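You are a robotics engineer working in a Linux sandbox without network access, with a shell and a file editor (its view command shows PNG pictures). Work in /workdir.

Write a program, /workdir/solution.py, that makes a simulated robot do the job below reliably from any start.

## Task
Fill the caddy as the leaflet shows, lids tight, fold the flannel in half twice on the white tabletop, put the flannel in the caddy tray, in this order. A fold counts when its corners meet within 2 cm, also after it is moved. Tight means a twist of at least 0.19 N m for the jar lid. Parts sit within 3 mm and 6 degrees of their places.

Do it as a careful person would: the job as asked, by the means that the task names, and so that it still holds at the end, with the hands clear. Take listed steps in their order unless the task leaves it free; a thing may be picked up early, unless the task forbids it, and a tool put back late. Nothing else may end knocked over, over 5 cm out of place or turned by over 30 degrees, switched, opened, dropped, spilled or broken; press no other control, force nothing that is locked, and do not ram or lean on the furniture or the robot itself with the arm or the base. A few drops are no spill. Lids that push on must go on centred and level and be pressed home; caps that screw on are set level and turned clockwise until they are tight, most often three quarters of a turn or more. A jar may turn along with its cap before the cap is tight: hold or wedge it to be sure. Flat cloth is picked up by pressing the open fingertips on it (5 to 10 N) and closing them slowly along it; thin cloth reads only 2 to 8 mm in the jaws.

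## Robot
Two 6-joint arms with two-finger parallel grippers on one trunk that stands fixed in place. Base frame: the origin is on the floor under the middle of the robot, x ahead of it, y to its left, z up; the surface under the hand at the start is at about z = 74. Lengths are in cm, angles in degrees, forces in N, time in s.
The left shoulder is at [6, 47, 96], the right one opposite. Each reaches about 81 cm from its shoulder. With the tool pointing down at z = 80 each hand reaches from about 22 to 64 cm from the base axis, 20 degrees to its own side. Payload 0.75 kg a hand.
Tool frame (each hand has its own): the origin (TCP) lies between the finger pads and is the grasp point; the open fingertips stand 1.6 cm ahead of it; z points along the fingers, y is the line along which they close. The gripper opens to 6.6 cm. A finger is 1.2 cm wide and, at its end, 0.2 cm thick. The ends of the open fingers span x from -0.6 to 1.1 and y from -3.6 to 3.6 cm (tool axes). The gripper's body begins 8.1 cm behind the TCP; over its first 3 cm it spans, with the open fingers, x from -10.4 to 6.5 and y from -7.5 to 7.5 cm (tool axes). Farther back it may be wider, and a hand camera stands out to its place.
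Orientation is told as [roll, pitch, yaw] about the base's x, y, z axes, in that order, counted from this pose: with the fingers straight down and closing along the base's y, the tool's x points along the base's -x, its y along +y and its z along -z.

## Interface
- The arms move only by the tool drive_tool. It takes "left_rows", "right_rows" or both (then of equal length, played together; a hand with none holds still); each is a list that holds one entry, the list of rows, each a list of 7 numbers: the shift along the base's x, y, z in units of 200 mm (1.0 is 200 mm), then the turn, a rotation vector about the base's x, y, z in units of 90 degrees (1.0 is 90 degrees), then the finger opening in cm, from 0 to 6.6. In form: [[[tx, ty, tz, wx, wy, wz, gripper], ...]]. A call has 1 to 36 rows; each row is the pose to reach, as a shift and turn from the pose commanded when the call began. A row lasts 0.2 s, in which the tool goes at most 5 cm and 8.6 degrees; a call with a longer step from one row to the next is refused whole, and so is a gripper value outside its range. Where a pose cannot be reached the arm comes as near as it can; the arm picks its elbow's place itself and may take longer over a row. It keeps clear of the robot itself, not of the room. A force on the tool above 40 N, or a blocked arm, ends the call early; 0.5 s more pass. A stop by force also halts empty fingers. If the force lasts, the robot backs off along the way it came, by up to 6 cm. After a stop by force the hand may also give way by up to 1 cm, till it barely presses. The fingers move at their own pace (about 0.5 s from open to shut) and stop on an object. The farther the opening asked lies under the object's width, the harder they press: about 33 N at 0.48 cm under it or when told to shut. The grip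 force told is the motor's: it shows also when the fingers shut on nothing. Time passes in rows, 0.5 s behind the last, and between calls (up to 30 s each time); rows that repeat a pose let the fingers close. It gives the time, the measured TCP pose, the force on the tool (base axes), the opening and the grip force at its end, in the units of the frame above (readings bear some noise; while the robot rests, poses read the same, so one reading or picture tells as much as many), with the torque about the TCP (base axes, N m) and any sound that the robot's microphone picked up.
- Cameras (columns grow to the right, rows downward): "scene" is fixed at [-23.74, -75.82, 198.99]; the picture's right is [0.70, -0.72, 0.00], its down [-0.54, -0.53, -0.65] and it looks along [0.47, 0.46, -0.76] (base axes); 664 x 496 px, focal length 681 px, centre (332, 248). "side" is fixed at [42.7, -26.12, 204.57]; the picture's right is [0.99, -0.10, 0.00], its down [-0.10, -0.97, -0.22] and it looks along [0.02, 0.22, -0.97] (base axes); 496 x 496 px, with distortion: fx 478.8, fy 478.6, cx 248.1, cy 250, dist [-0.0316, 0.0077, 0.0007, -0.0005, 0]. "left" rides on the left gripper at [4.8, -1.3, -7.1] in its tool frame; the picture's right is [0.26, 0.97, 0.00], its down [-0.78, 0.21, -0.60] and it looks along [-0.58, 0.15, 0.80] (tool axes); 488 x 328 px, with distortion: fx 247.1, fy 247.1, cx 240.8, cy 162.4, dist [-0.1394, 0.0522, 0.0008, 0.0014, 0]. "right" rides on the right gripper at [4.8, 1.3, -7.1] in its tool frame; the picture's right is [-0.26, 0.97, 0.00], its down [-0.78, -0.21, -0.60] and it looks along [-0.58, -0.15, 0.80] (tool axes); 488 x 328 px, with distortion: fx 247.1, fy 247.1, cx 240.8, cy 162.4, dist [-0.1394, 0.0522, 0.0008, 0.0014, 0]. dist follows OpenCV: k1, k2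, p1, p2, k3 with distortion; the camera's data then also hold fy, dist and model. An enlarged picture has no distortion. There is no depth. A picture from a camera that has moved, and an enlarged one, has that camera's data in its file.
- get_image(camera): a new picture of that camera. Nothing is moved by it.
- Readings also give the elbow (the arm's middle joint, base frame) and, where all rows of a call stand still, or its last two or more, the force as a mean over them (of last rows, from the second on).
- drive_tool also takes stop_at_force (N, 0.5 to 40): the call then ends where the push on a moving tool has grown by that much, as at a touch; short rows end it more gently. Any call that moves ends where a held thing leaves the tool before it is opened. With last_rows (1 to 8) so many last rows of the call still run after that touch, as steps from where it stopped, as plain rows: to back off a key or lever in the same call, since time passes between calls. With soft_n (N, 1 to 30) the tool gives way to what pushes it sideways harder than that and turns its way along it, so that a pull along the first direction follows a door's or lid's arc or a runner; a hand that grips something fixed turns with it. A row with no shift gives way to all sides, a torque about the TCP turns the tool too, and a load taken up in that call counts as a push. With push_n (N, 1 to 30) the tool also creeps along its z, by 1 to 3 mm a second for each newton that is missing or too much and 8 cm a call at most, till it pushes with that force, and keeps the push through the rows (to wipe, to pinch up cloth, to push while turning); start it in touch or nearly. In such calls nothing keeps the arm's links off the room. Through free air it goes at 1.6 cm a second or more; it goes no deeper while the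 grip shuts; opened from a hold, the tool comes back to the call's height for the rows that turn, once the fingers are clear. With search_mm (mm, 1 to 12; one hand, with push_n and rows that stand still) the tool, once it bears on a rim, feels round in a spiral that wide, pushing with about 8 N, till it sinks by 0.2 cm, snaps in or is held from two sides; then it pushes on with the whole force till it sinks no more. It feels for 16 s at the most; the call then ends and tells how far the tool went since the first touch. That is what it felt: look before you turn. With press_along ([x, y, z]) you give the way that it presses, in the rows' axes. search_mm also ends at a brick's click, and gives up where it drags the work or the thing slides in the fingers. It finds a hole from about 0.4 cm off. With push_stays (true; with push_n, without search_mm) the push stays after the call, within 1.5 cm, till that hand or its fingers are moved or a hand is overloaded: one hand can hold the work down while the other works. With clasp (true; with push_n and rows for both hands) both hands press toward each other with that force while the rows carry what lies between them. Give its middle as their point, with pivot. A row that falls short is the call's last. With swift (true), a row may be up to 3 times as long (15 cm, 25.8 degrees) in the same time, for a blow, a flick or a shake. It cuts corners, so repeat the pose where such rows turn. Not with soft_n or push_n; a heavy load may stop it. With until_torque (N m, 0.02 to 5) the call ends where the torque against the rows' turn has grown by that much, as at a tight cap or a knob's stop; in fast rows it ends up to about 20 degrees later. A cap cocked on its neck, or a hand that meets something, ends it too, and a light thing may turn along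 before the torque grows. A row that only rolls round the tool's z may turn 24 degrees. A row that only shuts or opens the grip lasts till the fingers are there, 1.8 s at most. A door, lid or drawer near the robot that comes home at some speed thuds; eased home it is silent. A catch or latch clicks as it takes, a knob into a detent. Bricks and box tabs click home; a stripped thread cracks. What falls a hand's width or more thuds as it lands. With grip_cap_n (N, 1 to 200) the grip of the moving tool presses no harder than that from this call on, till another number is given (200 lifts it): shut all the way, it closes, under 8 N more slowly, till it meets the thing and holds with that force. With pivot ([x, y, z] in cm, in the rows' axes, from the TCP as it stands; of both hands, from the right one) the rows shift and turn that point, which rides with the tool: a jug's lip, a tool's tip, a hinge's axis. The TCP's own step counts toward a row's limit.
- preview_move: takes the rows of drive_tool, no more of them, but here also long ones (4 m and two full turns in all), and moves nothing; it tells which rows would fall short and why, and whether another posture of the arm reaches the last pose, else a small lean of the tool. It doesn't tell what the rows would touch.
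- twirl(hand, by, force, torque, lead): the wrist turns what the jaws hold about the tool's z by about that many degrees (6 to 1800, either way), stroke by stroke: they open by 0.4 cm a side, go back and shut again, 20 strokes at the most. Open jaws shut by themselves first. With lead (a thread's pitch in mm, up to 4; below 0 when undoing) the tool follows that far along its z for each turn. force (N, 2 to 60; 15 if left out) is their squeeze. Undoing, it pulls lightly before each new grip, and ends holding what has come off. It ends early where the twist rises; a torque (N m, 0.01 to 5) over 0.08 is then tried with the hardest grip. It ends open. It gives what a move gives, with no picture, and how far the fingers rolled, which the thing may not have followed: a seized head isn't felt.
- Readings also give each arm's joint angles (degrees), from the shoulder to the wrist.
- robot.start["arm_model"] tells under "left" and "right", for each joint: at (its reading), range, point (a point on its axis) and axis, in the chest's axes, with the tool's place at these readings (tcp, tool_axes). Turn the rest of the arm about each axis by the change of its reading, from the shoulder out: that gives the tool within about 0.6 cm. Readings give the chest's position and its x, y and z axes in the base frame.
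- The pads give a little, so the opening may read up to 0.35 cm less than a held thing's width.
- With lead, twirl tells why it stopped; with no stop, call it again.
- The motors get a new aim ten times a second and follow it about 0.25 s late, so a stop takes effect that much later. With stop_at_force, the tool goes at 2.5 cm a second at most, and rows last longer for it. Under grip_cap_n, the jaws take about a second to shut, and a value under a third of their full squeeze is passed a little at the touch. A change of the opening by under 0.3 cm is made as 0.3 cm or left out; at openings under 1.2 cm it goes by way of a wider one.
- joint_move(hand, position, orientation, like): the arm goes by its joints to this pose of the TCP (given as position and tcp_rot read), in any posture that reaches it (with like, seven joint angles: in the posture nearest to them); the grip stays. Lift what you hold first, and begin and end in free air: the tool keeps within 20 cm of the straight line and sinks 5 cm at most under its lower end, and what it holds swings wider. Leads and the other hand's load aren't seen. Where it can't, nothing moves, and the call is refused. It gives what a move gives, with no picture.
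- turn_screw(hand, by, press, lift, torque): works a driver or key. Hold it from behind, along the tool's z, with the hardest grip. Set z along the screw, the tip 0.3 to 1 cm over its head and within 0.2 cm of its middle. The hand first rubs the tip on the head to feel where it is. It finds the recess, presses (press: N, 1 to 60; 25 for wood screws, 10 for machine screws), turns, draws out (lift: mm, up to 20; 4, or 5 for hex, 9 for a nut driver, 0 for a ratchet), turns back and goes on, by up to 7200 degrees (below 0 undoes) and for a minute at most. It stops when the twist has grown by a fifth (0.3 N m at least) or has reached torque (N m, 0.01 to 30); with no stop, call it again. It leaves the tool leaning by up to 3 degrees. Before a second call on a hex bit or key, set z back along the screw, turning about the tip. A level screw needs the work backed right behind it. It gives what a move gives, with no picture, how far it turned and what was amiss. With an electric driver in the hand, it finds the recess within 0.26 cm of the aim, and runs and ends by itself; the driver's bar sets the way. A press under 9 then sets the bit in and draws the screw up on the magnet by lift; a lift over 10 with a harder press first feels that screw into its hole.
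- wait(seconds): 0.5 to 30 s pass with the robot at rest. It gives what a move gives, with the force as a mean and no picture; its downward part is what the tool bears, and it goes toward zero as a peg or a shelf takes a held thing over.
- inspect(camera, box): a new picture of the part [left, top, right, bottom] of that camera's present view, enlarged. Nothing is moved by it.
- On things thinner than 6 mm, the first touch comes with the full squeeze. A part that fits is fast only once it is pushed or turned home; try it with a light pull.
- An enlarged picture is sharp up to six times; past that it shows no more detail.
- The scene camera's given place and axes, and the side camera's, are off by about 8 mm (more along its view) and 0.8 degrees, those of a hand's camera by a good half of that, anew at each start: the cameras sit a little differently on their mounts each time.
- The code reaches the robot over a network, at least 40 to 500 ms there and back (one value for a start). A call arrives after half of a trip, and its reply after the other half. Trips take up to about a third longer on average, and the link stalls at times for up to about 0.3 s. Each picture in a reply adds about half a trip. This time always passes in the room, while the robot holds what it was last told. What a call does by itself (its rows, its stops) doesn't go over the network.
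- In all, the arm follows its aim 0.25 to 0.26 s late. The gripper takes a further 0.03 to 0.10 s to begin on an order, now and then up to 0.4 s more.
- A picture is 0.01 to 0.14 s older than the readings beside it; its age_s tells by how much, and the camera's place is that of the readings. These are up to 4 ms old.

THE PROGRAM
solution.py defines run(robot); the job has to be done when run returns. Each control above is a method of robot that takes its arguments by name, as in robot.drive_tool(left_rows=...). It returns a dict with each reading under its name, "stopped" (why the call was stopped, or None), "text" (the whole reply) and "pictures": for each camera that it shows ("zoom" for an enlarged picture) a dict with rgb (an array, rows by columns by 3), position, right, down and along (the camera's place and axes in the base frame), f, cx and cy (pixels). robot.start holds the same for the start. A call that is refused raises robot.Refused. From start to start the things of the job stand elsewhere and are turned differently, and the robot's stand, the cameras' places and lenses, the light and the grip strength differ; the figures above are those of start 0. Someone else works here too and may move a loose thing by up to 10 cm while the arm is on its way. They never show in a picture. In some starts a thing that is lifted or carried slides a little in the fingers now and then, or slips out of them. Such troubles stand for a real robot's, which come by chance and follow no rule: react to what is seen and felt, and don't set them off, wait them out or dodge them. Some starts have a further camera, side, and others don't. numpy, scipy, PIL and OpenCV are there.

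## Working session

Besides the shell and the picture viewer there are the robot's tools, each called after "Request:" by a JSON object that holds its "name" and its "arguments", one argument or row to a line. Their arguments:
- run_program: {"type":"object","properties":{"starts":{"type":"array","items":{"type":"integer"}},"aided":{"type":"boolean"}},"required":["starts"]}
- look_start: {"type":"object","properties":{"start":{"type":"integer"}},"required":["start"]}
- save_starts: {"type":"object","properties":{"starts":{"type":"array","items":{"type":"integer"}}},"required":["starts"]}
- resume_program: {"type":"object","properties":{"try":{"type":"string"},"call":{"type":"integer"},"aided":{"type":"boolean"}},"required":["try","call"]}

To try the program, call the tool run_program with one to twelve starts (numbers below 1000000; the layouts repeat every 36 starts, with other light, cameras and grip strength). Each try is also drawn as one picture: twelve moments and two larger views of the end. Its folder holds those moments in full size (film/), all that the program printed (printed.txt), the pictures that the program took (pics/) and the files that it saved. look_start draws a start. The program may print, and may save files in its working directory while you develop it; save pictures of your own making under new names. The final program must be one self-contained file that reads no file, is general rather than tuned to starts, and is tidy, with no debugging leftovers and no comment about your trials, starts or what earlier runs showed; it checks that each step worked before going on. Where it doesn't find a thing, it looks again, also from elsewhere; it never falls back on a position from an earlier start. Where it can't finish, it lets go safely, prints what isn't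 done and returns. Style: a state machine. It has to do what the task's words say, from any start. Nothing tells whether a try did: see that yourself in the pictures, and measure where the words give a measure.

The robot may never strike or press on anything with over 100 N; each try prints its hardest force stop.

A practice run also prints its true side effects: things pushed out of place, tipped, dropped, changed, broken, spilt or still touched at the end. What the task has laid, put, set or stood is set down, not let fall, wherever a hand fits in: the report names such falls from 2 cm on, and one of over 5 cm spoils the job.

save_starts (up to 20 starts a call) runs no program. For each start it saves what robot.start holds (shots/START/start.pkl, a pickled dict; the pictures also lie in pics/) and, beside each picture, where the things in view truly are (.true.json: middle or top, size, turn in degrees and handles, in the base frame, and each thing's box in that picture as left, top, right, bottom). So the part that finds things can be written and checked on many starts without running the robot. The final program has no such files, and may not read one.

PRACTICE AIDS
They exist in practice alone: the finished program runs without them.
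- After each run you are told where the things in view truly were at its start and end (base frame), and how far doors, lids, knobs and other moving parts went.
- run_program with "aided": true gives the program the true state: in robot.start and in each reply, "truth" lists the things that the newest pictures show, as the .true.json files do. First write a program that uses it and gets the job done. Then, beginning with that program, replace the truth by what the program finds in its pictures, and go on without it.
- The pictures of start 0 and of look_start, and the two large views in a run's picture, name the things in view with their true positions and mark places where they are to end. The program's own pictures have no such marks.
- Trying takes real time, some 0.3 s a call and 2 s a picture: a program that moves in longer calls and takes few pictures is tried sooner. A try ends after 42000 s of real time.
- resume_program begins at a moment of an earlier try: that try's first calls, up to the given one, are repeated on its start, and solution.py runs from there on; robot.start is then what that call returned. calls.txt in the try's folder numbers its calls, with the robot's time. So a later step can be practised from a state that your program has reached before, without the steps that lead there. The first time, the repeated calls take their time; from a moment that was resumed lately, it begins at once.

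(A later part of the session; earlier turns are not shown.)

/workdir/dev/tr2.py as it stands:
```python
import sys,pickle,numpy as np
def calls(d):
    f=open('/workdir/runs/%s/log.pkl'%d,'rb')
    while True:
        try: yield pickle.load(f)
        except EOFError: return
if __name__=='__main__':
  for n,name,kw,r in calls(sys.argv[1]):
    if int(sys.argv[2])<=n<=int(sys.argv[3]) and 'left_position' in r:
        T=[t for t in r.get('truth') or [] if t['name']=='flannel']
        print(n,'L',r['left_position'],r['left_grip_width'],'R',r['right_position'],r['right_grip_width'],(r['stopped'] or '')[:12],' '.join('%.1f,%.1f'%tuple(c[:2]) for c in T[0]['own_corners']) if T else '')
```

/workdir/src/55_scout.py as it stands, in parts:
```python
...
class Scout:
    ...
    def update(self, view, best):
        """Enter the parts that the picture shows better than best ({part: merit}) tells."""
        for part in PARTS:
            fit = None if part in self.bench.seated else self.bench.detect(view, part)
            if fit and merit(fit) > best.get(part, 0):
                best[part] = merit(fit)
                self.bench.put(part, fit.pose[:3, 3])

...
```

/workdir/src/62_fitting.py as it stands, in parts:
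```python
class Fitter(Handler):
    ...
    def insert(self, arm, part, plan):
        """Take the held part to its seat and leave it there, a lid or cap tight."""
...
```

Request:
{"name": "resume_program", "arguments": {
  "try": "173_start10063",
  "call": 277,
  "aided": true
}}

```text
start 10063: the program ran to its end; ended at 705 s after 168 calls; force stops 0; side effects: none; picture: runs/174_start10063/film.png
truly, at the start (base frame, cm): caddy middle [42.9, -26.8, 75.5], turned 72.0 degrees; soaking jar middle [46.1, 28.6, 76.8], turned 1.0 degrees; ring sieve middle [42.8, 37.4, 76.3], turned -128.0 degrees; silver wash bottle middle [37.6, 22.7, 78.5], turned 158.0 degrees; eye loupe middle [47.1, 54.6, 76.2], turned -9.0 degrees; ring brush middle [49.8, 47.4, 78.5], turned -78.0 degrees; jar lid middle [33.1, 42.3, 74.7], turned -77.0 degrees; bottle cap middle [27.5, 23.8, 75.0], turned 15.0 degrees; flannel middle [47.4, 6.7, 74.2], its own corners [[30.4, 18.4, 74.1], [35.1, -9.8, 74.3], [64.4, -5.1, 74.1], [59.8, 23.2, 74.1]], 97% lying open; white tabletop top [56.2, 7.5, 74.0], turned -90.0 degrees; caddy tray top [38.5, -25.3, 74.8], turned 72.0 degrees; supply carton middle [80.5, 47.0, 79.0], turned -87.0 degrees
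truly, at the end (base frame, cm): caddy middle [42.9, -26.7, 75.5], turned 72.0 degrees; soaking jar middle [50.3, -35.9, 77.6], turned -36.0 degrees; ring sieve middle [50.4, -35.9, 77.5], turned -156.0 degrees; silver wash bottle middle [37.6, 22.7, 78.5], turned 158.0 degrees; eye loupe middle [47.1, 54.6, 76.2], turned -9.0 degrees; ring brush middle [49.8, 47.4, 78.5], turned -78.0 degrees; jar lid middle [50.3, -35.9, 80.0], turned 95.0 degrees; bottle cap middle [27.5, 23.8, 75.0], turned 15.0 degrees; flannel middle [47.4, 6.7, 74.2], its own corners [[30.4, 18.4, 74.1], [35.1, -9.8, 74.3], [64.4, -5.1, 74.1], [59.8, 23.2, 74.1]], 97% lying open; white tabletop top [56.2, 7.5, 74.0], turned -90.0 degrees; caddy tray top [38.5, -25.3, 74.8], turned 72.0 degrees; leaflet middle [78.1, -13.7, 87.3], turned -89.0 degrees
```

```bash
cd /workdir; grep -E "RES|STOP|top" runs/174_*/debug.txt | cut -c1-220
```

```text
top [ 50.54 -35.51  80.93] [-3.9 -1.7 27.8] [15.99 31.65 90.97 -4.99 58.18 -0.08]
RES 0 (0, 0) [ 0.04 -0.2   0.15 -1.17  3.26 -0.09  0.01  0.99] max 5.25 last [-0.01 -0.01  1.01] [42.9, -26.7, 75.5] (215.0, -38.0)
RES 29 (0, 0) [ 0.16 -0.45 -0.57 28.96 29.37  0.03  0.02 -0.01] max 32.14 last [ 0.08  0.12 -0.03] [42.9, -26.7, 75.5] (222.0, 11.0)
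RES 34 (0, 0) [ 0.17 -1.09 -1.35 32.56 32.71  0.03  0.03 -0.01] max 35.46 last [ 0.11 -0.02 -0.02] [42.9, -26.7, 75.5] (224.0, 58.0)
RES 30 (8, 0) [ 0.2  -5.89 -1.92 28.85 29.58  0.06  0.09 -0.01] max 31.93 last [0.23 0.09 0.01] [42.9, -26.7, 75.5] (229.0, 111.0)
RES 30 (-8, 0) [ 0.18  2.95  1.64 27.95 28.72 -0.2   0.58  0.01] max 30.49 last [-0.17  2.17  0.06] [42.9, -26.7, 75.5] (229.0, -118.0)
RES 30 (0, 8) [ 0.17 -1.75 -2.25 27.95 28.43  0.01  0.24 -0.01] max 30.08 last [0.4  1.09 0.02] [42.9, -26.7, 75.5] (229.0, -31.0)
RES 30 (0, -8) [ 0.16 -2.17  0.46 29.42 29.9  -0.03  0.01 -0.01] max 32.33 last [ 0.15  0.07 -0.02] [42.9, -26.7, 75.5] (229.0, 17.0)
RES 30 (0, 13) [ 0.21  0.4  -3.14 29.31 29.65  0.09  0.09 -0.02] max 33.81 last [0.31 0.58 0.  ] [42.9, -26.7, 75.5] (229.0, 96.0)
```

```bash
cd /workdir && cat > dev/tq40.py <<'P'
import sys,glob,numpy as np; sys.path.insert(0,'/workdir/dev')
from tr2 import calls
from scipy.spatial.transform import Rotation
np.set_printoptions(precision=3,suppress=True,linewidth=200)
A=[]
for d in sorted(sum((glob.glob('/workdir/runs/%s_*'%r) for r in sys.argv[1:]),[])):
    run=d.split('/')[-1]; R=[]; T={}
    for n,name,a,r in calls(run):
        tr=r.get('truth')
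        if tr: T.update({t['name']:t for t in tr} if isinstance(tr,list) else tr)
        rows=(a or {}).get('right_rows')
        if name=='drive_tool' and rows and len(rows[0]) in(3,4,5,6) and abs(np.linalg.norm(rows[0][-1][3:6])*90-24)<2.5 and np.linalg.norm(rows[0][-1][:3])<.15 and r['right_position'][2]<84 and r['right_position'][1]<-5 and 'jar lid' in T and 'soaking jar' in T:
            z=-Rotation.from_euler('xyz',r['right_tcp_rot'],degrees=True).as_matrix()[:,2]
            R.append([-np.dot(r['right_moment'],z),r['right_contact_force'][2],T['soaking jar']['yaw']-T['jar lid']['yaw']])
    if len(R)<20: continue
    R=np.array(R); rel=np.degrees(np.unwrap(np.radians(R[:,2])))
    if run.startswith('174') or '-v' in sys.argv:
        for k in range(0,len(R),13): print(R[k+3:k+13,:2].mean(0),R[k+3:k+13,0].std())
        continue
    t=rel>rel[-1]-6; t&=np.roll(t,1); hard=R[:,1]>24; b=hard&(rel<rel[-1]-45); p=hard&t
    A.append([R[1:6,0].mean(),R[b,0].mean(),R[b,0].std(),R[p,0].mean(),R[p,0].std(),R[p,1].mean(),rel[-1]-rel[0]]); print(run[-5:],np.array(A[-1]),[(int(x),round(y,2)) for x,y in zip(rel-rel[-1],R[:,0].tolist()) if -45<x<-6])
print(np.mean(A,0),np.std(A,0))
P
python3 dev/tq40.py 172 173 174
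```

```text
10047 [  0.024   0.023   0.054   0.202   0.075  28.918 508.   ] [(-31, 0.08), (-10, 0.24)]
10048 [ -0.014   0.032   0.041   0.247   0.051  29.071 506.   ] [(-23, -0.07)]
10049 [  0.086   0.075   0.048   0.231   0.041  27.65  513.   ] [(-28, 0.01), (-8, 0.11)]
10050 [  0.031   0.056   0.032   0.241   0.056  28.82  534.   ] [(-30, 0.03), (-8, 0.2)]
10051 [  0.062   0.07    0.037   0.234   0.053  28.483 509.   ] [(-25, 0.09)]
10052 [  0.001   0.092   0.027   0.208   0.051  28.133 508.   ] [(-31, 0.04), (-11, 0.1)]
10054 [  0.027   0.052   0.064   0.209   0.045  29.411 507.   ] [(-22, -0.0), (-8, 0.21)]
10055 [  0.073   0.05    0.04    0.236   0.06   29.112 505.   ] [(-28, 0.07), (-7, 0.25)]
10056 [  0.078   0.093   0.052   0.314   0.066  29.967 542.   ] [(-28, 0.02), (-6, 0.29)]
10057 [  0.054   0.026   0.03    0.254   0.025  29.94  510.   ] [(-27, -0.01), (-8, 0.19)]
10059 [  0.059   0.071   0.044   0.295   0.045  29.85  513.   ] [(-31, 0.08), (-10, 0.15)]
10060 [  0.073   0.044   0.051   0.235   0.025  29.429 507.   ] [(-25, 0.01)]
10062 [  0.094   0.077   0.053   0.278   0.028  30.7   532.   ] [(-32, -0.02), (-10, 0.18)]
10063 [  0.048  -0.026   0.029   0.156   0.043  28.041 526.   ] [(-44, -0.08), (-22, -0.06), (-11, 0.15), (-10, 0.2), (-10, 0.21), (-7, 0.17), (-7, 0.14), (-7, 0.16), (-7, 0.11), (-7, 0.13), (-7, 0.05), (-7, 0.16), (-7, 0.16), (-7, 0.04), (-7, 0.18), (-7, 0.13), (-7, 0.21), (-7, 0.17)]
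10064 [  0.012   0.105   0.05    0.298   0.045  29.6   507.   ] [(-25, 0.01), (-8, 0.36)]
10065 [  0.074   0.141   0.056   0.376   0.057  30.1   528.   ] [(-28, 0.09)]
10066 [  0.16    0.094   0.044   0.317   0.     29.3   540.   ] [(-26, 0.02), (-7, 0.25)]
10067 [ -0.013   0.022   0.032   0.29    0.076  29.883 508.   ] [(-22, 0.0)]
10068 [  0.07   -0.009   0.051   0.219   0.031  29.667 540.   ] [(-39, 0.08), (-16, 0.08)]
[ 0.042 -1.17 ] 0.031295240687502765
[ 0.156 28.87 ] 0.03670284325152394
[ 0.164 31.81 ] 0.03835904641170789
[ 0.213 28.32 ] 0.07813320881924588
[ 0.132 28.1  ] 0.053541623428276425
[ 0.161 28.19 ] 0.055844097382808475
[ 0.157 27.31 ] 0.07153047123124212
[ 0.155 27.34 ] 0.06023081691872361
[nan nan] nan
[  0.053   0.057   0.044   0.255   0.046  29.267 518.053] [ 0.041  0.04   0.01   0.05   0.018  0.765 13.241]/workdir/dev/tq40.py:18: RuntimeWarning: Mean of empty slice.
  for k in range(0,len(R),13): print(R[k+3:k+13,:2].mean(0),R[k+3:k+13,0].std())
numpy/_core/_methods.py:136: RuntimeWarning: invalid value encountered in divide
  ret = um.true_divide(
numpy/_core/_methods.py:222: RuntimeWarning: Degrees of freedom <= 0 for slice
  ret = _var(a, axis=axis, dtype=dtype, out=out, ddof=ddof,
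numpy/_core/_methods.py:180: RuntimeWarning: invalid value encountered in divide
  arrmean = um.true_divide(arrmean, div, out=arrmean,
numpy/_core/_methods.py:214: RuntimeWarning: invalid value encountered in scalar divide
  ret = ret.dtype.type(ret / rcount)
```

```bash
cd /workdir; wc -l src/*; cat src/75_folding.py
```

```text
    17 src/00_head.py
    92 src/10_geometry.py
    48 src/15_kinematics.py
   250 src/20_arm.py
   227 src/30_view.py
   114 src/35_caddy.py
   129 src/37_parts.py
   142 src/40_eyes.py
   134 src/50_bench.py
   117 src/55_scout.py
   206 src/60_handling.py
   158 src/62_fitting.py
   100 src/70_outline.py
   287 src/72_touch.py
   256 src/75_folding.py
   138 src/77_stowing.py
   188 src/90_job.py
  2603 total
# ---------------------------------------------------------------- folding the flannel

AHEAD = np.array([1.0, 0.0, 0.0])
ASIDE = np.array([0.0, 1.0, 0.0])
HALF_SHEET = SHEET / 2


def edge_rotation(inward, lean, camera_inside):
    """The fingers close along an edge of the flannel and lean toward its inside."""
    return hand_rotation(heading(-inward if camera_inside else inward), math.radians(lean), heading(inward))


class Folder(Toucher):
    """Makes the first fold by pinching up the middle line, and the second by turning one end over like a page."""

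    LINES = np.arange(1.0, 24.0, 1.0)
    STRIP_X = 46.5
    # The left and the right fingertip's ways from the strip's corner, along and across the strip.
    UNDER_FOLD = ((7.8, -1.2), (6.8, 1.7), (2.2, 4.2), (2.2, 2.7))
    UNDER_END = ((-0.8, 6.2), (2.4, 5.8), (3, 6.4), (3, 10.2))
    # Where the left hand holds the fold up meanwhile: along, across, height, its lean and its roll.
    RAISED = (3.7, 3.0, 6.0, 60, 0)
    # The way of the strip's end while it is turned over. For the left hand, then for the right one: how far the
    # fingertips are from the far end, their height, the hand's lean to its own side, and how far it trails.
    LIFTED = (28.7, 6.5, 60, 50, 28.4, 5.6, 8, 38)
    DRAWN = (21.0, 10.8, 60, 35, 22.0, 10.0, 8, 15)
    RISING = (DRAWN, (17.0, 10.8, 60, 0, 17.0, 10.0, 18, 0), (12.5, 8.9, 59, -25, 12.2, 7.9, 23, 0))
    SINKING = (RISING[-1], (8.6, 7.3, 58, -42, 8.1, 6.3, 26, 0), (3.1, 2.6, 54, -80, 3.8, 2.2, 30, 0),
               (2.1, 0.8, 50, -90, 2.9, 0.8, 30, 0))
    # How far the open corners are to stand out beside the right fingertip, and how far from the strip's open side
    # the left and the right fingertips are when the end is laid down.
    OVERHANG = 2.2
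    insets = (12.0, 2.0)
    MISS = 1.0

    def sheet_place(self):
        """Where the open flannel is to lie for the first fold."""
        def demands(sheet):
            pinches = {arm: resting_at(edge_rotation(sheet.inward(side), 14, False), sheet.spot(side, 2.5))
                       for arm, side in zip(self.rig.arms, (LEFT, RIGHT))}
            tracks = self.sheet_tracks(sheet, {arm: carry(pose, TIP) for arm, pose in pinches.items()})
            sweep = sheet.middle - 5 * AHEAD + 16.7 * with_height(circle(24), 0.0)
            return ({arm: [pinches[arm], *tracks[arm][::-4], *tracks[arm][:2]] for arm in tracks},
                    np.vstack([sheet.border, sweep]))

        options = [Outline.placed(x, y, 0, SHEET, SHEET) for y in self.LINES for x in (42.0, 40.4)]
        return self.first_fit(options, demands, "fold the flannel")

    def spread(self, sheet, goal):
        """Draw the open flannel to its place by the near corners, stretching it flat."""
        x, y = 3.0 - sheet.depth / 2, sheet.sides[NEAR] / 2 - 2.5
        self.drag(sheet, goal, {self.rig.left: (x, y, -90, 10), self.rig.right: (x, -y, 90, 10)}, 2.0,
                  float(np.clip((SHEET - sheet.sides[NEAR]) / 2 + 0.3, 0.3, 1.3)))

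    def sheet_tracks(self, sheet, held):
        hang, apart = HALF_SHEET - 1.7, length(held[self.rig.left] - held[self.rig.right])
        knots = [(hang + 7, hang + 3.5, 20), (hang + 7, hang + 0.5, 14), (hang + 5.5, hang - 1.5, 10),
                 (hang - 1, hang - 3, 3), (6, 5.5, 0), (1.5, 0.3, 0), (0, 0.3, 0)]
        end = sheet.middle - 12 * AHEAD
        return {arm: lay_track(edge_rotation(-sign * ASIDE, 14, False),
                               at_height(end + sign * apart / 2 * ASIDE, held[arm][2] + 0.35), -AHEAD, knots,
                               (1, 2, 6, 7, 7, 1))
                for arm, sign in zip(self.rig.arms, (1, -1))}

    def fold_sheet(self, sheet):
        """The first fold: each hand pinches up one end of the middle line. Returns where the strip should lie."""
        left, right = self.rig.arms
        sides = {left: LEFT, right: RIGHT}
        self.come_over({arm: resting_at(edge_rotation(sheet.inward(side), 14, False), sheet.spot(side, 2.5) + 13 * UP)
                        for arm, side in sides.items()}, 4.0)
        spots = {arm: self.look_down(arm, sheet, (side, NEAR, FAR)).spot(side, 2.5) for arm, side in sides.items()}
        outward = {arm: unit(spots[arm] - spots[self.rig.other(arm)]) for arm in spots}
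        rotations = {arm: edge_rotation(-outward[arm], 14, False) for arm in spots}
        hold, held = self.land({arm: (rotations[arm], spots[arm] + 0.1 * UP) for arm in spots}, 4.0, 7.0,
                               {arm: 0.3 * outward[arm] for arm in spots})
        self.shut(hold)
        dbg('PINCH1', left.width, right.width)  #dbg
        self.check_layers(2, left, right)
        self.rig.move_all({arm: resting_at(rotations[arm], held[arm] + (HALF_SHEET + 1.8) * UP) for arm in held}, 1.5)
        self.check_layers(2, left, right)
        tracks = self.sheet_tracks(sheet, held)
        self.rig.move_all({arm: track[0] for arm, track in tracks.items()}, 1.5)
        self.lay({arm: track[1:] for arm, track in tracks.items()}, -AHEAD)
        return Outline.placed(sheet.middle[0] - 6.3, sheet.middle[1], 0, HALF_SHEET, SHEET)

    def entry(self, strip):
        """The right hand's heading, and its fingertip's way in under the raised end and along to the open corners."""
        corner, along, across = strip.corners[1], strip.inward(RIGHT), strip.inward(NEAR)
        return unit(along - 0.12 * across), corner + np.array(self.UNDER_END) @ [along, across]

    def page_poses(self, strip, knot):
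        """Both hands with the strip's near end in their fingers, at a knot of its way to the far end."""
        left, right = self.rig.arms
        corner, back = at_height(strip.corners[3], TABLE_Z), strip.inward(LEFT)
        across = np.cross(UP, back)
        return {left: fingertips_at(edge_rotation(across, knot[2], True) @ rot_z(math.radians(knot[3])),
                                    corner + knot[0] * back + knot[1] * UP - self.insets[0] * across),
                right: fingertips_at(turn(across * math.radians(knot[7])) @ edge_rotation(-across, knot[6], False),
                                     corner + knot[4] * back + knot[5] * UP - self.insets[1] * across)}

    def page_demands(self, strip):
        turning = [self.page_poses(strip, knot) for knot in (*self.RISING, *self.SINKING)]
        turning.append({arm: shifted(pose, -4.5 * strip.inward(LEFT)) for arm, pose in turning[-1].items()})
        return {arm: [both[arm] for both in turning] for arm in self.rig.arms}

    def drawn_back(self, strip):
        """The places to which the strip may be drawn back, so that both hands reach its far end."""
        return [Outline(strip.corners + (strip.spot(LEFT, 0.0)[0] - x) * strip.inward(LEFT))
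                for x in (51, 49.5, 48, 46.5, 45)]

    def strip_place(self):
        """Where the strip is to lie, lengthwise and with its fold on the left, for the second fold."""
        def demands(strip):
            way, points = self.entry(strip)
            poses = self.page_demands(self.drawn_back(strip)[-2])
            poses[self.rig.right] += [self.spatula(way, point, Arm.OPEN, 54) for point in points[::3]]
            poses[self.rig.right].append(resting_at(*self.pinning_place(strip)))
            return poses, strip.border

        options = [Outline.placed(self.STRIP_X, y, -90, HALF_SHEET, SHEET) for y in self.LINES - 1]
        return self.first_fit(options, demands, "fold the flannel again")

    def turn_strip(self, strip, goal):
        self.drag(strip, goal, {self.rig.left: (0, 8, 0, 28), self.rig.right: (0, -11, 90, 18)}, 1.5, 0.35)

    @staticmethod
    def pinning_place(strip):
        """How and where the right hand bears on the strip while the left one gets under its fold."""
        along, across = strip.inward(RIGHT), strip.inward(NEAR)
        return (hand_rotation(heading(-across), math.radians(30)),
                strip.corners[1] + 7.0 * along + 8.0 * across + 0.2 * UP)

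    def slide_fingers(self, arm, hold, width):
        self.play({arm: [hold[arm]] * 8}, {arm: np.linspace(arm.grip, width, 7)[1:]})

    def steps_from_arch(self, hold, points):
        """The left fingertip's steps through the points, once the right hand has spread the arch flat again."""
        spy_slide(self, self.rig.left)  #dbg
        self.slide_fingers(self.rig.right, hold, 6.2)
        yield from np.diff(points, axis=0)

    def corner_seen(self, origin, axes, expected):
        """Where the right camera sees a corner on the origin's level, along two axes that point out of the corner."""
        view = self.eyes.look("right")
        cloth = cv2.morphologyEx(np.uint8(view.material("purple") > 0.5), cv2.MORPH_OPEN, np.ones((3, 3), np.uint8))
        places = (view.on_level(np.argwhere(cloth)[:, ::-1], origin[2]) - origin) @ np.transpose(axes)
        places = places[length(places - expected) < 4.5]
        if not len(places):
            raise Trouble("the flannel's open corners are not in sight")
        dbg('CORNER', places[(places @ (1.0, 0.35)).argmax()])  #dbg
        return places[(places @ (1.0, 0.35)).argmax()]

    def steps_to_corner(self, along, across):
        """The steps that take the right fingertip, under the strip's end, up to the open corners."""
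        left, right = self.rig.arms
        for _ in range(4):
            tip = min((carry(right.pose, TIP + (0, side * right.width / 2, 0)) for side in (-1, 1)), key=lambda p: p[2])
            overhang = self.corner_seen(at_height(tip, TABLE_Z + 2.3), (-along, across), (2.8, self.OVERHANG))[1]
            if overhang < self.OVERHANG + 0.4:
                break
            yield min(0.8 * (overhang - self.OVERHANG), 1.2) * across
        inset = 0.75 * np.clip(overhang, 0.0, self.OVERHANG + 0.4)
        self.insets = (inset + length(left.tip - tip) + 0.4, inset)

    def take_end(self, strip):
        """Take both layers of the strip's near end by their faces; returns the strip as last seen.

        The left hand gets under the first fold and raises it, so that the right one can get under the open corners.
        It goes in through an arch, which the right fingers push up across the strip.
        """
        rig, (left, right) = self.rig, self.rig.arms
        along, across = strip.inward(RIGHT), strip.inward(NEAR)
        self.come_over({left: spatula_at(across, strip.corners[1] + 4 * along + 14 * UP, 5.0, 24),
                        right: shifted(resting_at(*self.pinning_place(strip)), 14 * UP + 6.5 * across)}, 5.0)
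        strip = self.look_down(left, strip, (RIGHT, NEAR, FAR))
        spy_fold(self, 'begin')  #dbg
        along, across = strip.inward(RIGHT), strip.inward(NEAR)
        points = strip.corners[1] + np.array(self.UNDER_FOLD) @ [along, across]
        rig.move(left, spatula_at(across, points[0] + 8 * UP, 5.0, 52))
        hold, _ = self.land({right: self.pinning_place(strip)}, 5.8, 5.0)
        self.slide_fingers(right, hold, 3.2)
        try:
            self.slip_under(left, across, points[:2], 5.0, 58, -2.5, self.steps_from_arch(hold, points[1:]))
        except Trouble:
            self.slide_fingers(right, hold, 6.2)
            raise
        self.flatten_grip(left, across, 2)
        self.rise(hold, 5.0)
        spy_fold(self, 'grip', left)  #dbg
        self.check_layers(2, left)
        way, entry = self.entry(strip)
        rig.move(right, spatula_at(way, entry[0] + 6 * across + 11 * UP, 5.0, 35))
        *place, lean, roll = self.RAISED
        place = at_height(strip.corners[1], TABLE_Z) + np.array(place) @ [along, across, UP]
        rig.move(left, spatula_at(across, place, 0.0, lean) @ frame(rot_z(math.radians(-roll))), pace=1.0)
        spy_fold(self, 'ramp', left)  #dbg
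        self.slip_under(right, way, entry, Arm.OPEN, 54, onward=self.steps_to_corner(along, across))
        spy_fold(self, 'clamp', right)  #dbg
        dbg('INSETS', *self.insets)  #dbg
        self.check_layers(2, left, right)
        return strip

    def turn_page(self, strip, knots, counts):
        left, right = self.rig.arms
        poses = [self.page_poses(strip, knot) for knot in between(knots, counts)[1:]]
        self.rig.follow({arm: [arm.joints_for(both[arm]) for both in poses] for arm in (left, right)}, touching=True)
        self.check_layers(2, left, right)

    def lay_page(self, strip, amends):
        """Lower the turned end onto the far end, beyond it by the amends.

        Returns the strip as aimed at, and by how much the open corners would fall short of those below.
        """
        rig, right = self.rig, self.rig.right
        strip = Outline(self.look_down(right, strip, (LEFT,), 9.0).corners + amends)
        spy_fold(self, 'seen', strip)  #dbg
        rig.move_all(self.page_poses(strip, self.SINKING[0]), 0.8, touching=True)
        self.turn_page(strip, self.SINKING, (4, 8, 4))
        spy_fold(self, 'laid', self.page_poses(strip, self.SINKING[-1]))  #dbg
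        axes = np.array([-strip.inward(LEFT), np.cross(UP, strip.inward(LEFT))])
        wanted = np.array([4.0, self.insets[1]])
        return strip, (self.corner_seen(right.tip - UP, axes, wanted) - wanted) * (1.0, 0.6) @ axes

    def fold_strip(self, strip):
        """The second fold; the end is raised and laid anew if its corners miss. Returns where the packet should lie."""
        strip = self.take_end(strip)
        self.rig.move_all(self.page_poses(strip, self.LIFTED), 1.0, touching=True)
        strip = self.first_fit(self.drawn_back(strip), lambda option: (self.page_demands(option), []),
                               "turn the flannel's end over", ((42, -1.0), (30, -1.0), (12, -3.0)))
        self.rig.move_all(self.page_poses(strip, self.DRAWN), 1.0, touching=True)
        spy_fold(self, 'back')  #dbg
        self.turn_page(strip, self.RISING, (6, 5))
        strip, miss = self.lay_page(strip, 0.0)
        if length(miss) > self.MISS and self.fits(self.page_demands(Outline(strip.corners + miss)), [], 20, -3.0):
            self.turn_page(strip, self.SINKING[::-1], (4, 8, 4))
            strip, _ = self.lay_page(strip, 0.8 * np.clip(miss, -1.5, 1.5))
        self.let_page_go(-strip.inward(LEFT))
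        spy_fold(self, 'end')  #dbg
        return Outline.placed(*strip.spot(LEFT, HALF_SHEET / 2)[:2], math.degrees(heading(-strip.inward(LEFT))),
                              HALF_SHEET, HALF_SHEET)

    def let_page_go(self, along):
        """The left hand draws its finger out sideways; the right one opens, tips its corners over and pats them."""
        rig, (left, right) = self.rig, self.rig.arms
        aside, begin = np.cross(UP, along), left.pose
        upper, widths = begin[:3, 1] * np.sign(begin[2, 1]), [1.0, 1.5] + [2.0] * 7
        rig.play({left: left.commands([left.joints_for(shifted(begin, width / 2 * upper + 0.7 * max(k - 2, 0) * aside))
                                       for k, width in enumerate(widths)])}, {left: widths})
        spy_fold(self, 'L')  #dbg
        begin, widths = right.pose, [1, 2, 3, 4, 5, 6]
        poses = [shifted(begin, 0.25 * min(k, 5) * UP + 0.5 * (k + 1) * along) for k in range(9)]
        poses += [shifted(begin, height * UP + 4.7 * along - 0.3 * aside) for height in (0.9, 0.5, 0.1, 0.1, 0.7, 1.5)]
        rig.play({right: right.commands([right.joints_for(pose) for pose in poses])}, {right: widths})
        spy_fold(self, 'R')  #dbg
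        rig.move_all({arm: shifted(arm.pose, 7 * UP + sign * 2 * aside - along)
                      for arm, sign in ((left, 1), (right, -1))}, 1.5)
```

```bash
cd /workdir; cat src/62_fitting.py
```

```text
class Fitter(Handler):
    """Seats the parts in the caddy, with the right hand."""

    TIGHT = 0.22
    ROLL = 24.0
    NUDGES = 0.13 * np.array([(0, 0), (0, 0), (-1, 0), (1, 0), (0, 1), (0, -1), (-1, -1), (1, 1), (-1, 1), (1, -1)])

    def approach(self, arm, part, plan):
        """Carry the part over its seat, wherever the caddy now stands; returns the plan that suits."""
        confirmed = False
        for _ in range(4):
            seat = self.bench.seat(part)
            self.bring(arm, at_height(seat, TABLE_Z + 13.0 + 2.0 * (part is CAP)), plan)
            view = self.look_past(arm, part)
            if self.scout.caddy_view(view, self.eyes.caddy) or self.scout.caddy_unmoved(view) or confirmed:
                return plan
            self.scout.find_caddy(lambda: self.look_past(arm, part), 45)
            confirmed = length(self.bench.seat(part) - seat) < 1.0
            score, yaw = self.best_yaw(arm, part, self.bench.seat(part), plan.lean, self.around_seat(part))
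            if score < 0:
                raise Trouble(f"the {part.name}'s seat cannot be reached with this grip")
            plan = plan._replace(place_yaw=yaw)
        raise Trouble("the caddy is not where it was")

    def refit_caddy(self, view, part):
        """The caddy's pose as a close picture shows it around the part's seat."""
        self.bench.hide_parts(view)
        about = frame(None, self.bench.seat(part))
        fit = fit_model([view], caddy_edges, lambda v: about @ nudge(v) @ inverse(about) @ self.eyes.caddy,
                        [0.2, 0.2, 0.12, 0.3, 0.3, 0.3], (8, 6, 4, 3, 2))
        dbg('low', fit.values, fit.spread, fit.support, fit.count)  #dbg
        show('caddy', view, None, fit.pose)  #dbg
        if fit.support < 0.5:
            raise Trouble("the caddy is not where it was")
        return fit.pose

    def dips(self, arm, part, at_rim):
        """Whether the part goes on down from that pose; it is tried lightly first, lest it swing in the fingers."""
        self.rig.move(arm, shifted(at_rim, 0.9 * UP), pace=1.2)
        free = max(arm.force[2], 2.0)
        miss = self.rig.settle(arm, shifted(at_rim, 0.4 * UP), self.held[2, 3])
        if part in (BRUSH, LOUPE):
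            above = self.rig.press(arm, shifted(at_rim, -0.45 * UP), 0.0, 0.3)
            dbg('touch', part.name, miss, above, arm.place - at_rim[:3, 3], arm.force, free)  #dbg
            if above > 0.12 and arm.force[2] > free + 5.0:
                return False
        above = self.rig.press(arm, shifted(at_rim, -0.8 * UP), 0.0, 0.35)
        dbg('enter', part.name, miss, above, arm.place - at_rim[:3, 3], arm.force)  #dbg
        return above < (0.62 if part is LID else 0.3) and length(arm.place[:2] - at_rim[:2, 3]) < 0.4

    def enter(self, arm, part, plan):
        """Lower the part past the rim of its seat; returns the hand's pose for the seated part."""
        rig, rim, swung = self.rig, HOSTS.get(part, (None, CADDY_TOP - HOLE_FLOOR))[1], 0.0
        for nudged in self.NUDGES:
            rig.move(arm, self.hand_for(self.bench.seat(part) + (rim + 2.2) * UP, plan), pace=2.0)
            seat = carry(self.refit_caddy(self.look_past(arm, part), part), SEATS[part])
            goal = self.hand_for(seat + rot_z(plan.place_yaw)[:, :2] @ (self.aims[part] + nudged), plan)
            if self.dips(arm, part, shifted(goal, rim * UP)):
                return goal
            # A part that lands on one side of the rim leans toward the other, and takes the hand with it.
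            # That is where a hole lies, whereas a neck lies the other way.
            drawn, angle = (arm.place - goal[:3, 3]) @ toward(plan.place_yaw), self.back_off(arm, part)
            drawn += math.radians(angle) * part.pivot
            self.aims[part][0] += (-0.13 if part in (LID, CAP) else 0.13) * np.sign(drawn) * (abs(drawn) > 0.25)
            swung += angle
            if abs(swung) > 4.0:
                raise Trouble(f"the {part.name} has swung in the fingers")
        raise Trouble(f"the {part.name} does not go into its seat")

    def insert(self, arm, part, plan):
        """Take the held part to its seat and leave it there, a lid or cap tight."""
        goal = self.enter(arm, part, self.approach(arm, part, plan))
        if part is LID:
            self.catch_thread(arm, goal)
        else:
            if part is SIEVE:
                # The fingers have room to open in the jar's mouth only while their tips are just inside it.
                clear = self.bench.seat(part)[2] + part.hold + 0.6 - carry(goal, TIP)[2]
                above = self.rig.press(arm, shifted(goal, max(clear, 0.3) * UP), 0.0, 0.7)
            else:
                above = self.ground(arm, goal, 12.0 if part is CAP else 4.0, 0.7)
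            dbg('down', above, 0, arm.place - goal[:3, 3], arm.force)  #dbg
            if above > (0.6 if part is SIEVE else 0.9) or length(arm.place[:2] - goal[:2, 3]) > 0.6:
                self.back_off(arm, part)
                raise Trouble(f"the {part.name} is stuck on its way down")
        top = carry(goal, self.held[:3, 3]) + part.top * UP
        self.bench.seated.append(part)
        self.on_top = frame(goal[:3, :3], top - goal[:3, :3] @ TIP)
        self.let_go(arm, part, 0.22 if part is SIEVE else 0.6)

    def bear(self, arm, pose, push, wanted, roll=0.0):
        """Bear down in line with the pose, rolling the wrist; returns the push that comes nearer the wanted force."""
        q = arm.joints_for(frame(pose[:3, :3], at_height(pose[:3, 3], arm.place[2])))
        command = np.append(arm.pressing(q + arm.slack(q)[0], push)[:5], arm.q[5])
        stop = self.rig.play({arm: [command + step * np.eye(6)[5] for step in np.radians(np.linspace(0, roll, 4)[1:])]})
        dbg('bear', push, roll, 'tau', -arm.moment @ arm.pose[:3, 2], arm.force, arm.place - pose[:3, 3], (stop or '')[:40], spin(self.rig.robot))  #dbg
        if stop:
            raise Trouble(stop)
        return float(np.clip(push + 0.5 * (wanted - arm.force[2]), wanted, 1.7 * wanted + 4.0))

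    def catch_thread(self, arm, seated):
        push = 22.0
        for _ in range(min(6, int((165 - math.degrees(arm.q[5])) / self.ROLL))):
            push = self.bear(arm, seated, push, 15.0, self.ROLL)

    def tighten_lid(self):
        """Turn the lid clockwise under the fingertips, whose push holds the jar until the lid is tight."""
        rig, arm, twists = self.rig, self.rig.right, []
        begin = arm.pose_at(np.append(arm.joints_for(self.on_top)[:5], math.radians(-160)))
        for _ in range(5):
            self.scout.travel(arm, shifted(begin, 1.5 * UP), begin[2, 3] + 1.5, grip=4.2)
            rig.settle(arm, shifted(begin, 1.0 * UP), TIP[2], 0.08, 3)
            rig.press(arm, begin, 10.0)
            push, tight = 38.0, False
            while arm.q[5] < math.radians(140) and not tight:
                push = self.bear(arm, begin, push, 29.0, self.ROLL)
                twists.append(-arm.moment @ arm.pose[:3, 2])
                tight = len(twists) * self.ROLL > 560 and np.mean(twists[-5:]) > self.TIGHT
            rig.move(arm, shifted(arm.pose, (3.0 if tight else 1.2) * UP), pace=1.0)
            if tight:
                return
        raise Trouble("the lid does not get tight")

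    def press_cap(self):
        """Press the cap home with the shut fingertips."""
        rig, arm = self.rig, self.rig.right
        self.scout.travel(arm, shifted(self.on_top, 1.5 * UP), self.on_top[2, 3] + 1.5, grip=0.0, pace=1.5)
        rig.settle(arm, shifted(self.on_top, 0.8 * UP), TIP[2], 0.1, 3)
        rig.press(arm, shifted(self.on_top, -0.2 * UP), 12.0)
        push = 28.0
        for _ in range(8):
            push = self.bear(arm, self.on_top, push, 35.0)
            if arm.force[2] > 31.0:
                return rig.move(arm, shifted(self.on_top, 3.0 * UP), pace=1.0)
        raise Trouble("the cap could not be pressed firmly")

    def shows_seated(self, view, part):
        seat = carry(self.refit_caddy(copy.deepcopy(view), part), SEATS[part])
        hidden = 3.4 if part is SIEVE else CADDY_TOP - SEATS[part][2]
        fit = max((fit_model([view], lambda *seen: part.edges(*seen, hidden),
                             lambda v: frame(None, seat) @ nudge([*v, 0.0]), [0.3, 0.3, 0.4, 2.0, 2.0], reaches)
                   for reaches in ((10, 6, 4, 3, 2), (4, 3, 2))), key=merit)
        show('done', view, part, fit.pose)  #dbg
        off = fit.pose[:3, 3] - seat
        dbg('seated', part.name, off, fit.values[3:], fit.spread, fit.support, fit.count)  #dbg
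        return (fit.support > 0.3 and length(off[:2]) < 0.4 and length(fit.values[3:]) < 5.0
                and off[2] < (0.25 if part in (LID, CAP) else 0.45))

    def is_seated(self, part):
        """Look whether the part sits where it belongs: from just above it and, in doubt, from other sides."""
        arm, high = self.rig.right, at_height(self.on_top[:3, 3], Scout.TRAVEL_Z)
        others = [frame(rot_z(angle) @ self.on_top[:3, :3], high) for angle in np.radians([-50, 50, 100, -100])]
        for pose in [shifted(self.on_top, 2.7 * UP)] + [pose for pose in others
                                                        if arm.reaches(pose, 20) and self.bench.room_gap(pose) > 0]:
            self.scout.travel(arm, pose, pose[2, 3], Arm.OPEN)
            if self.shows_seated(self.eyes.look(arm.side), part):
                return True
        return False
```

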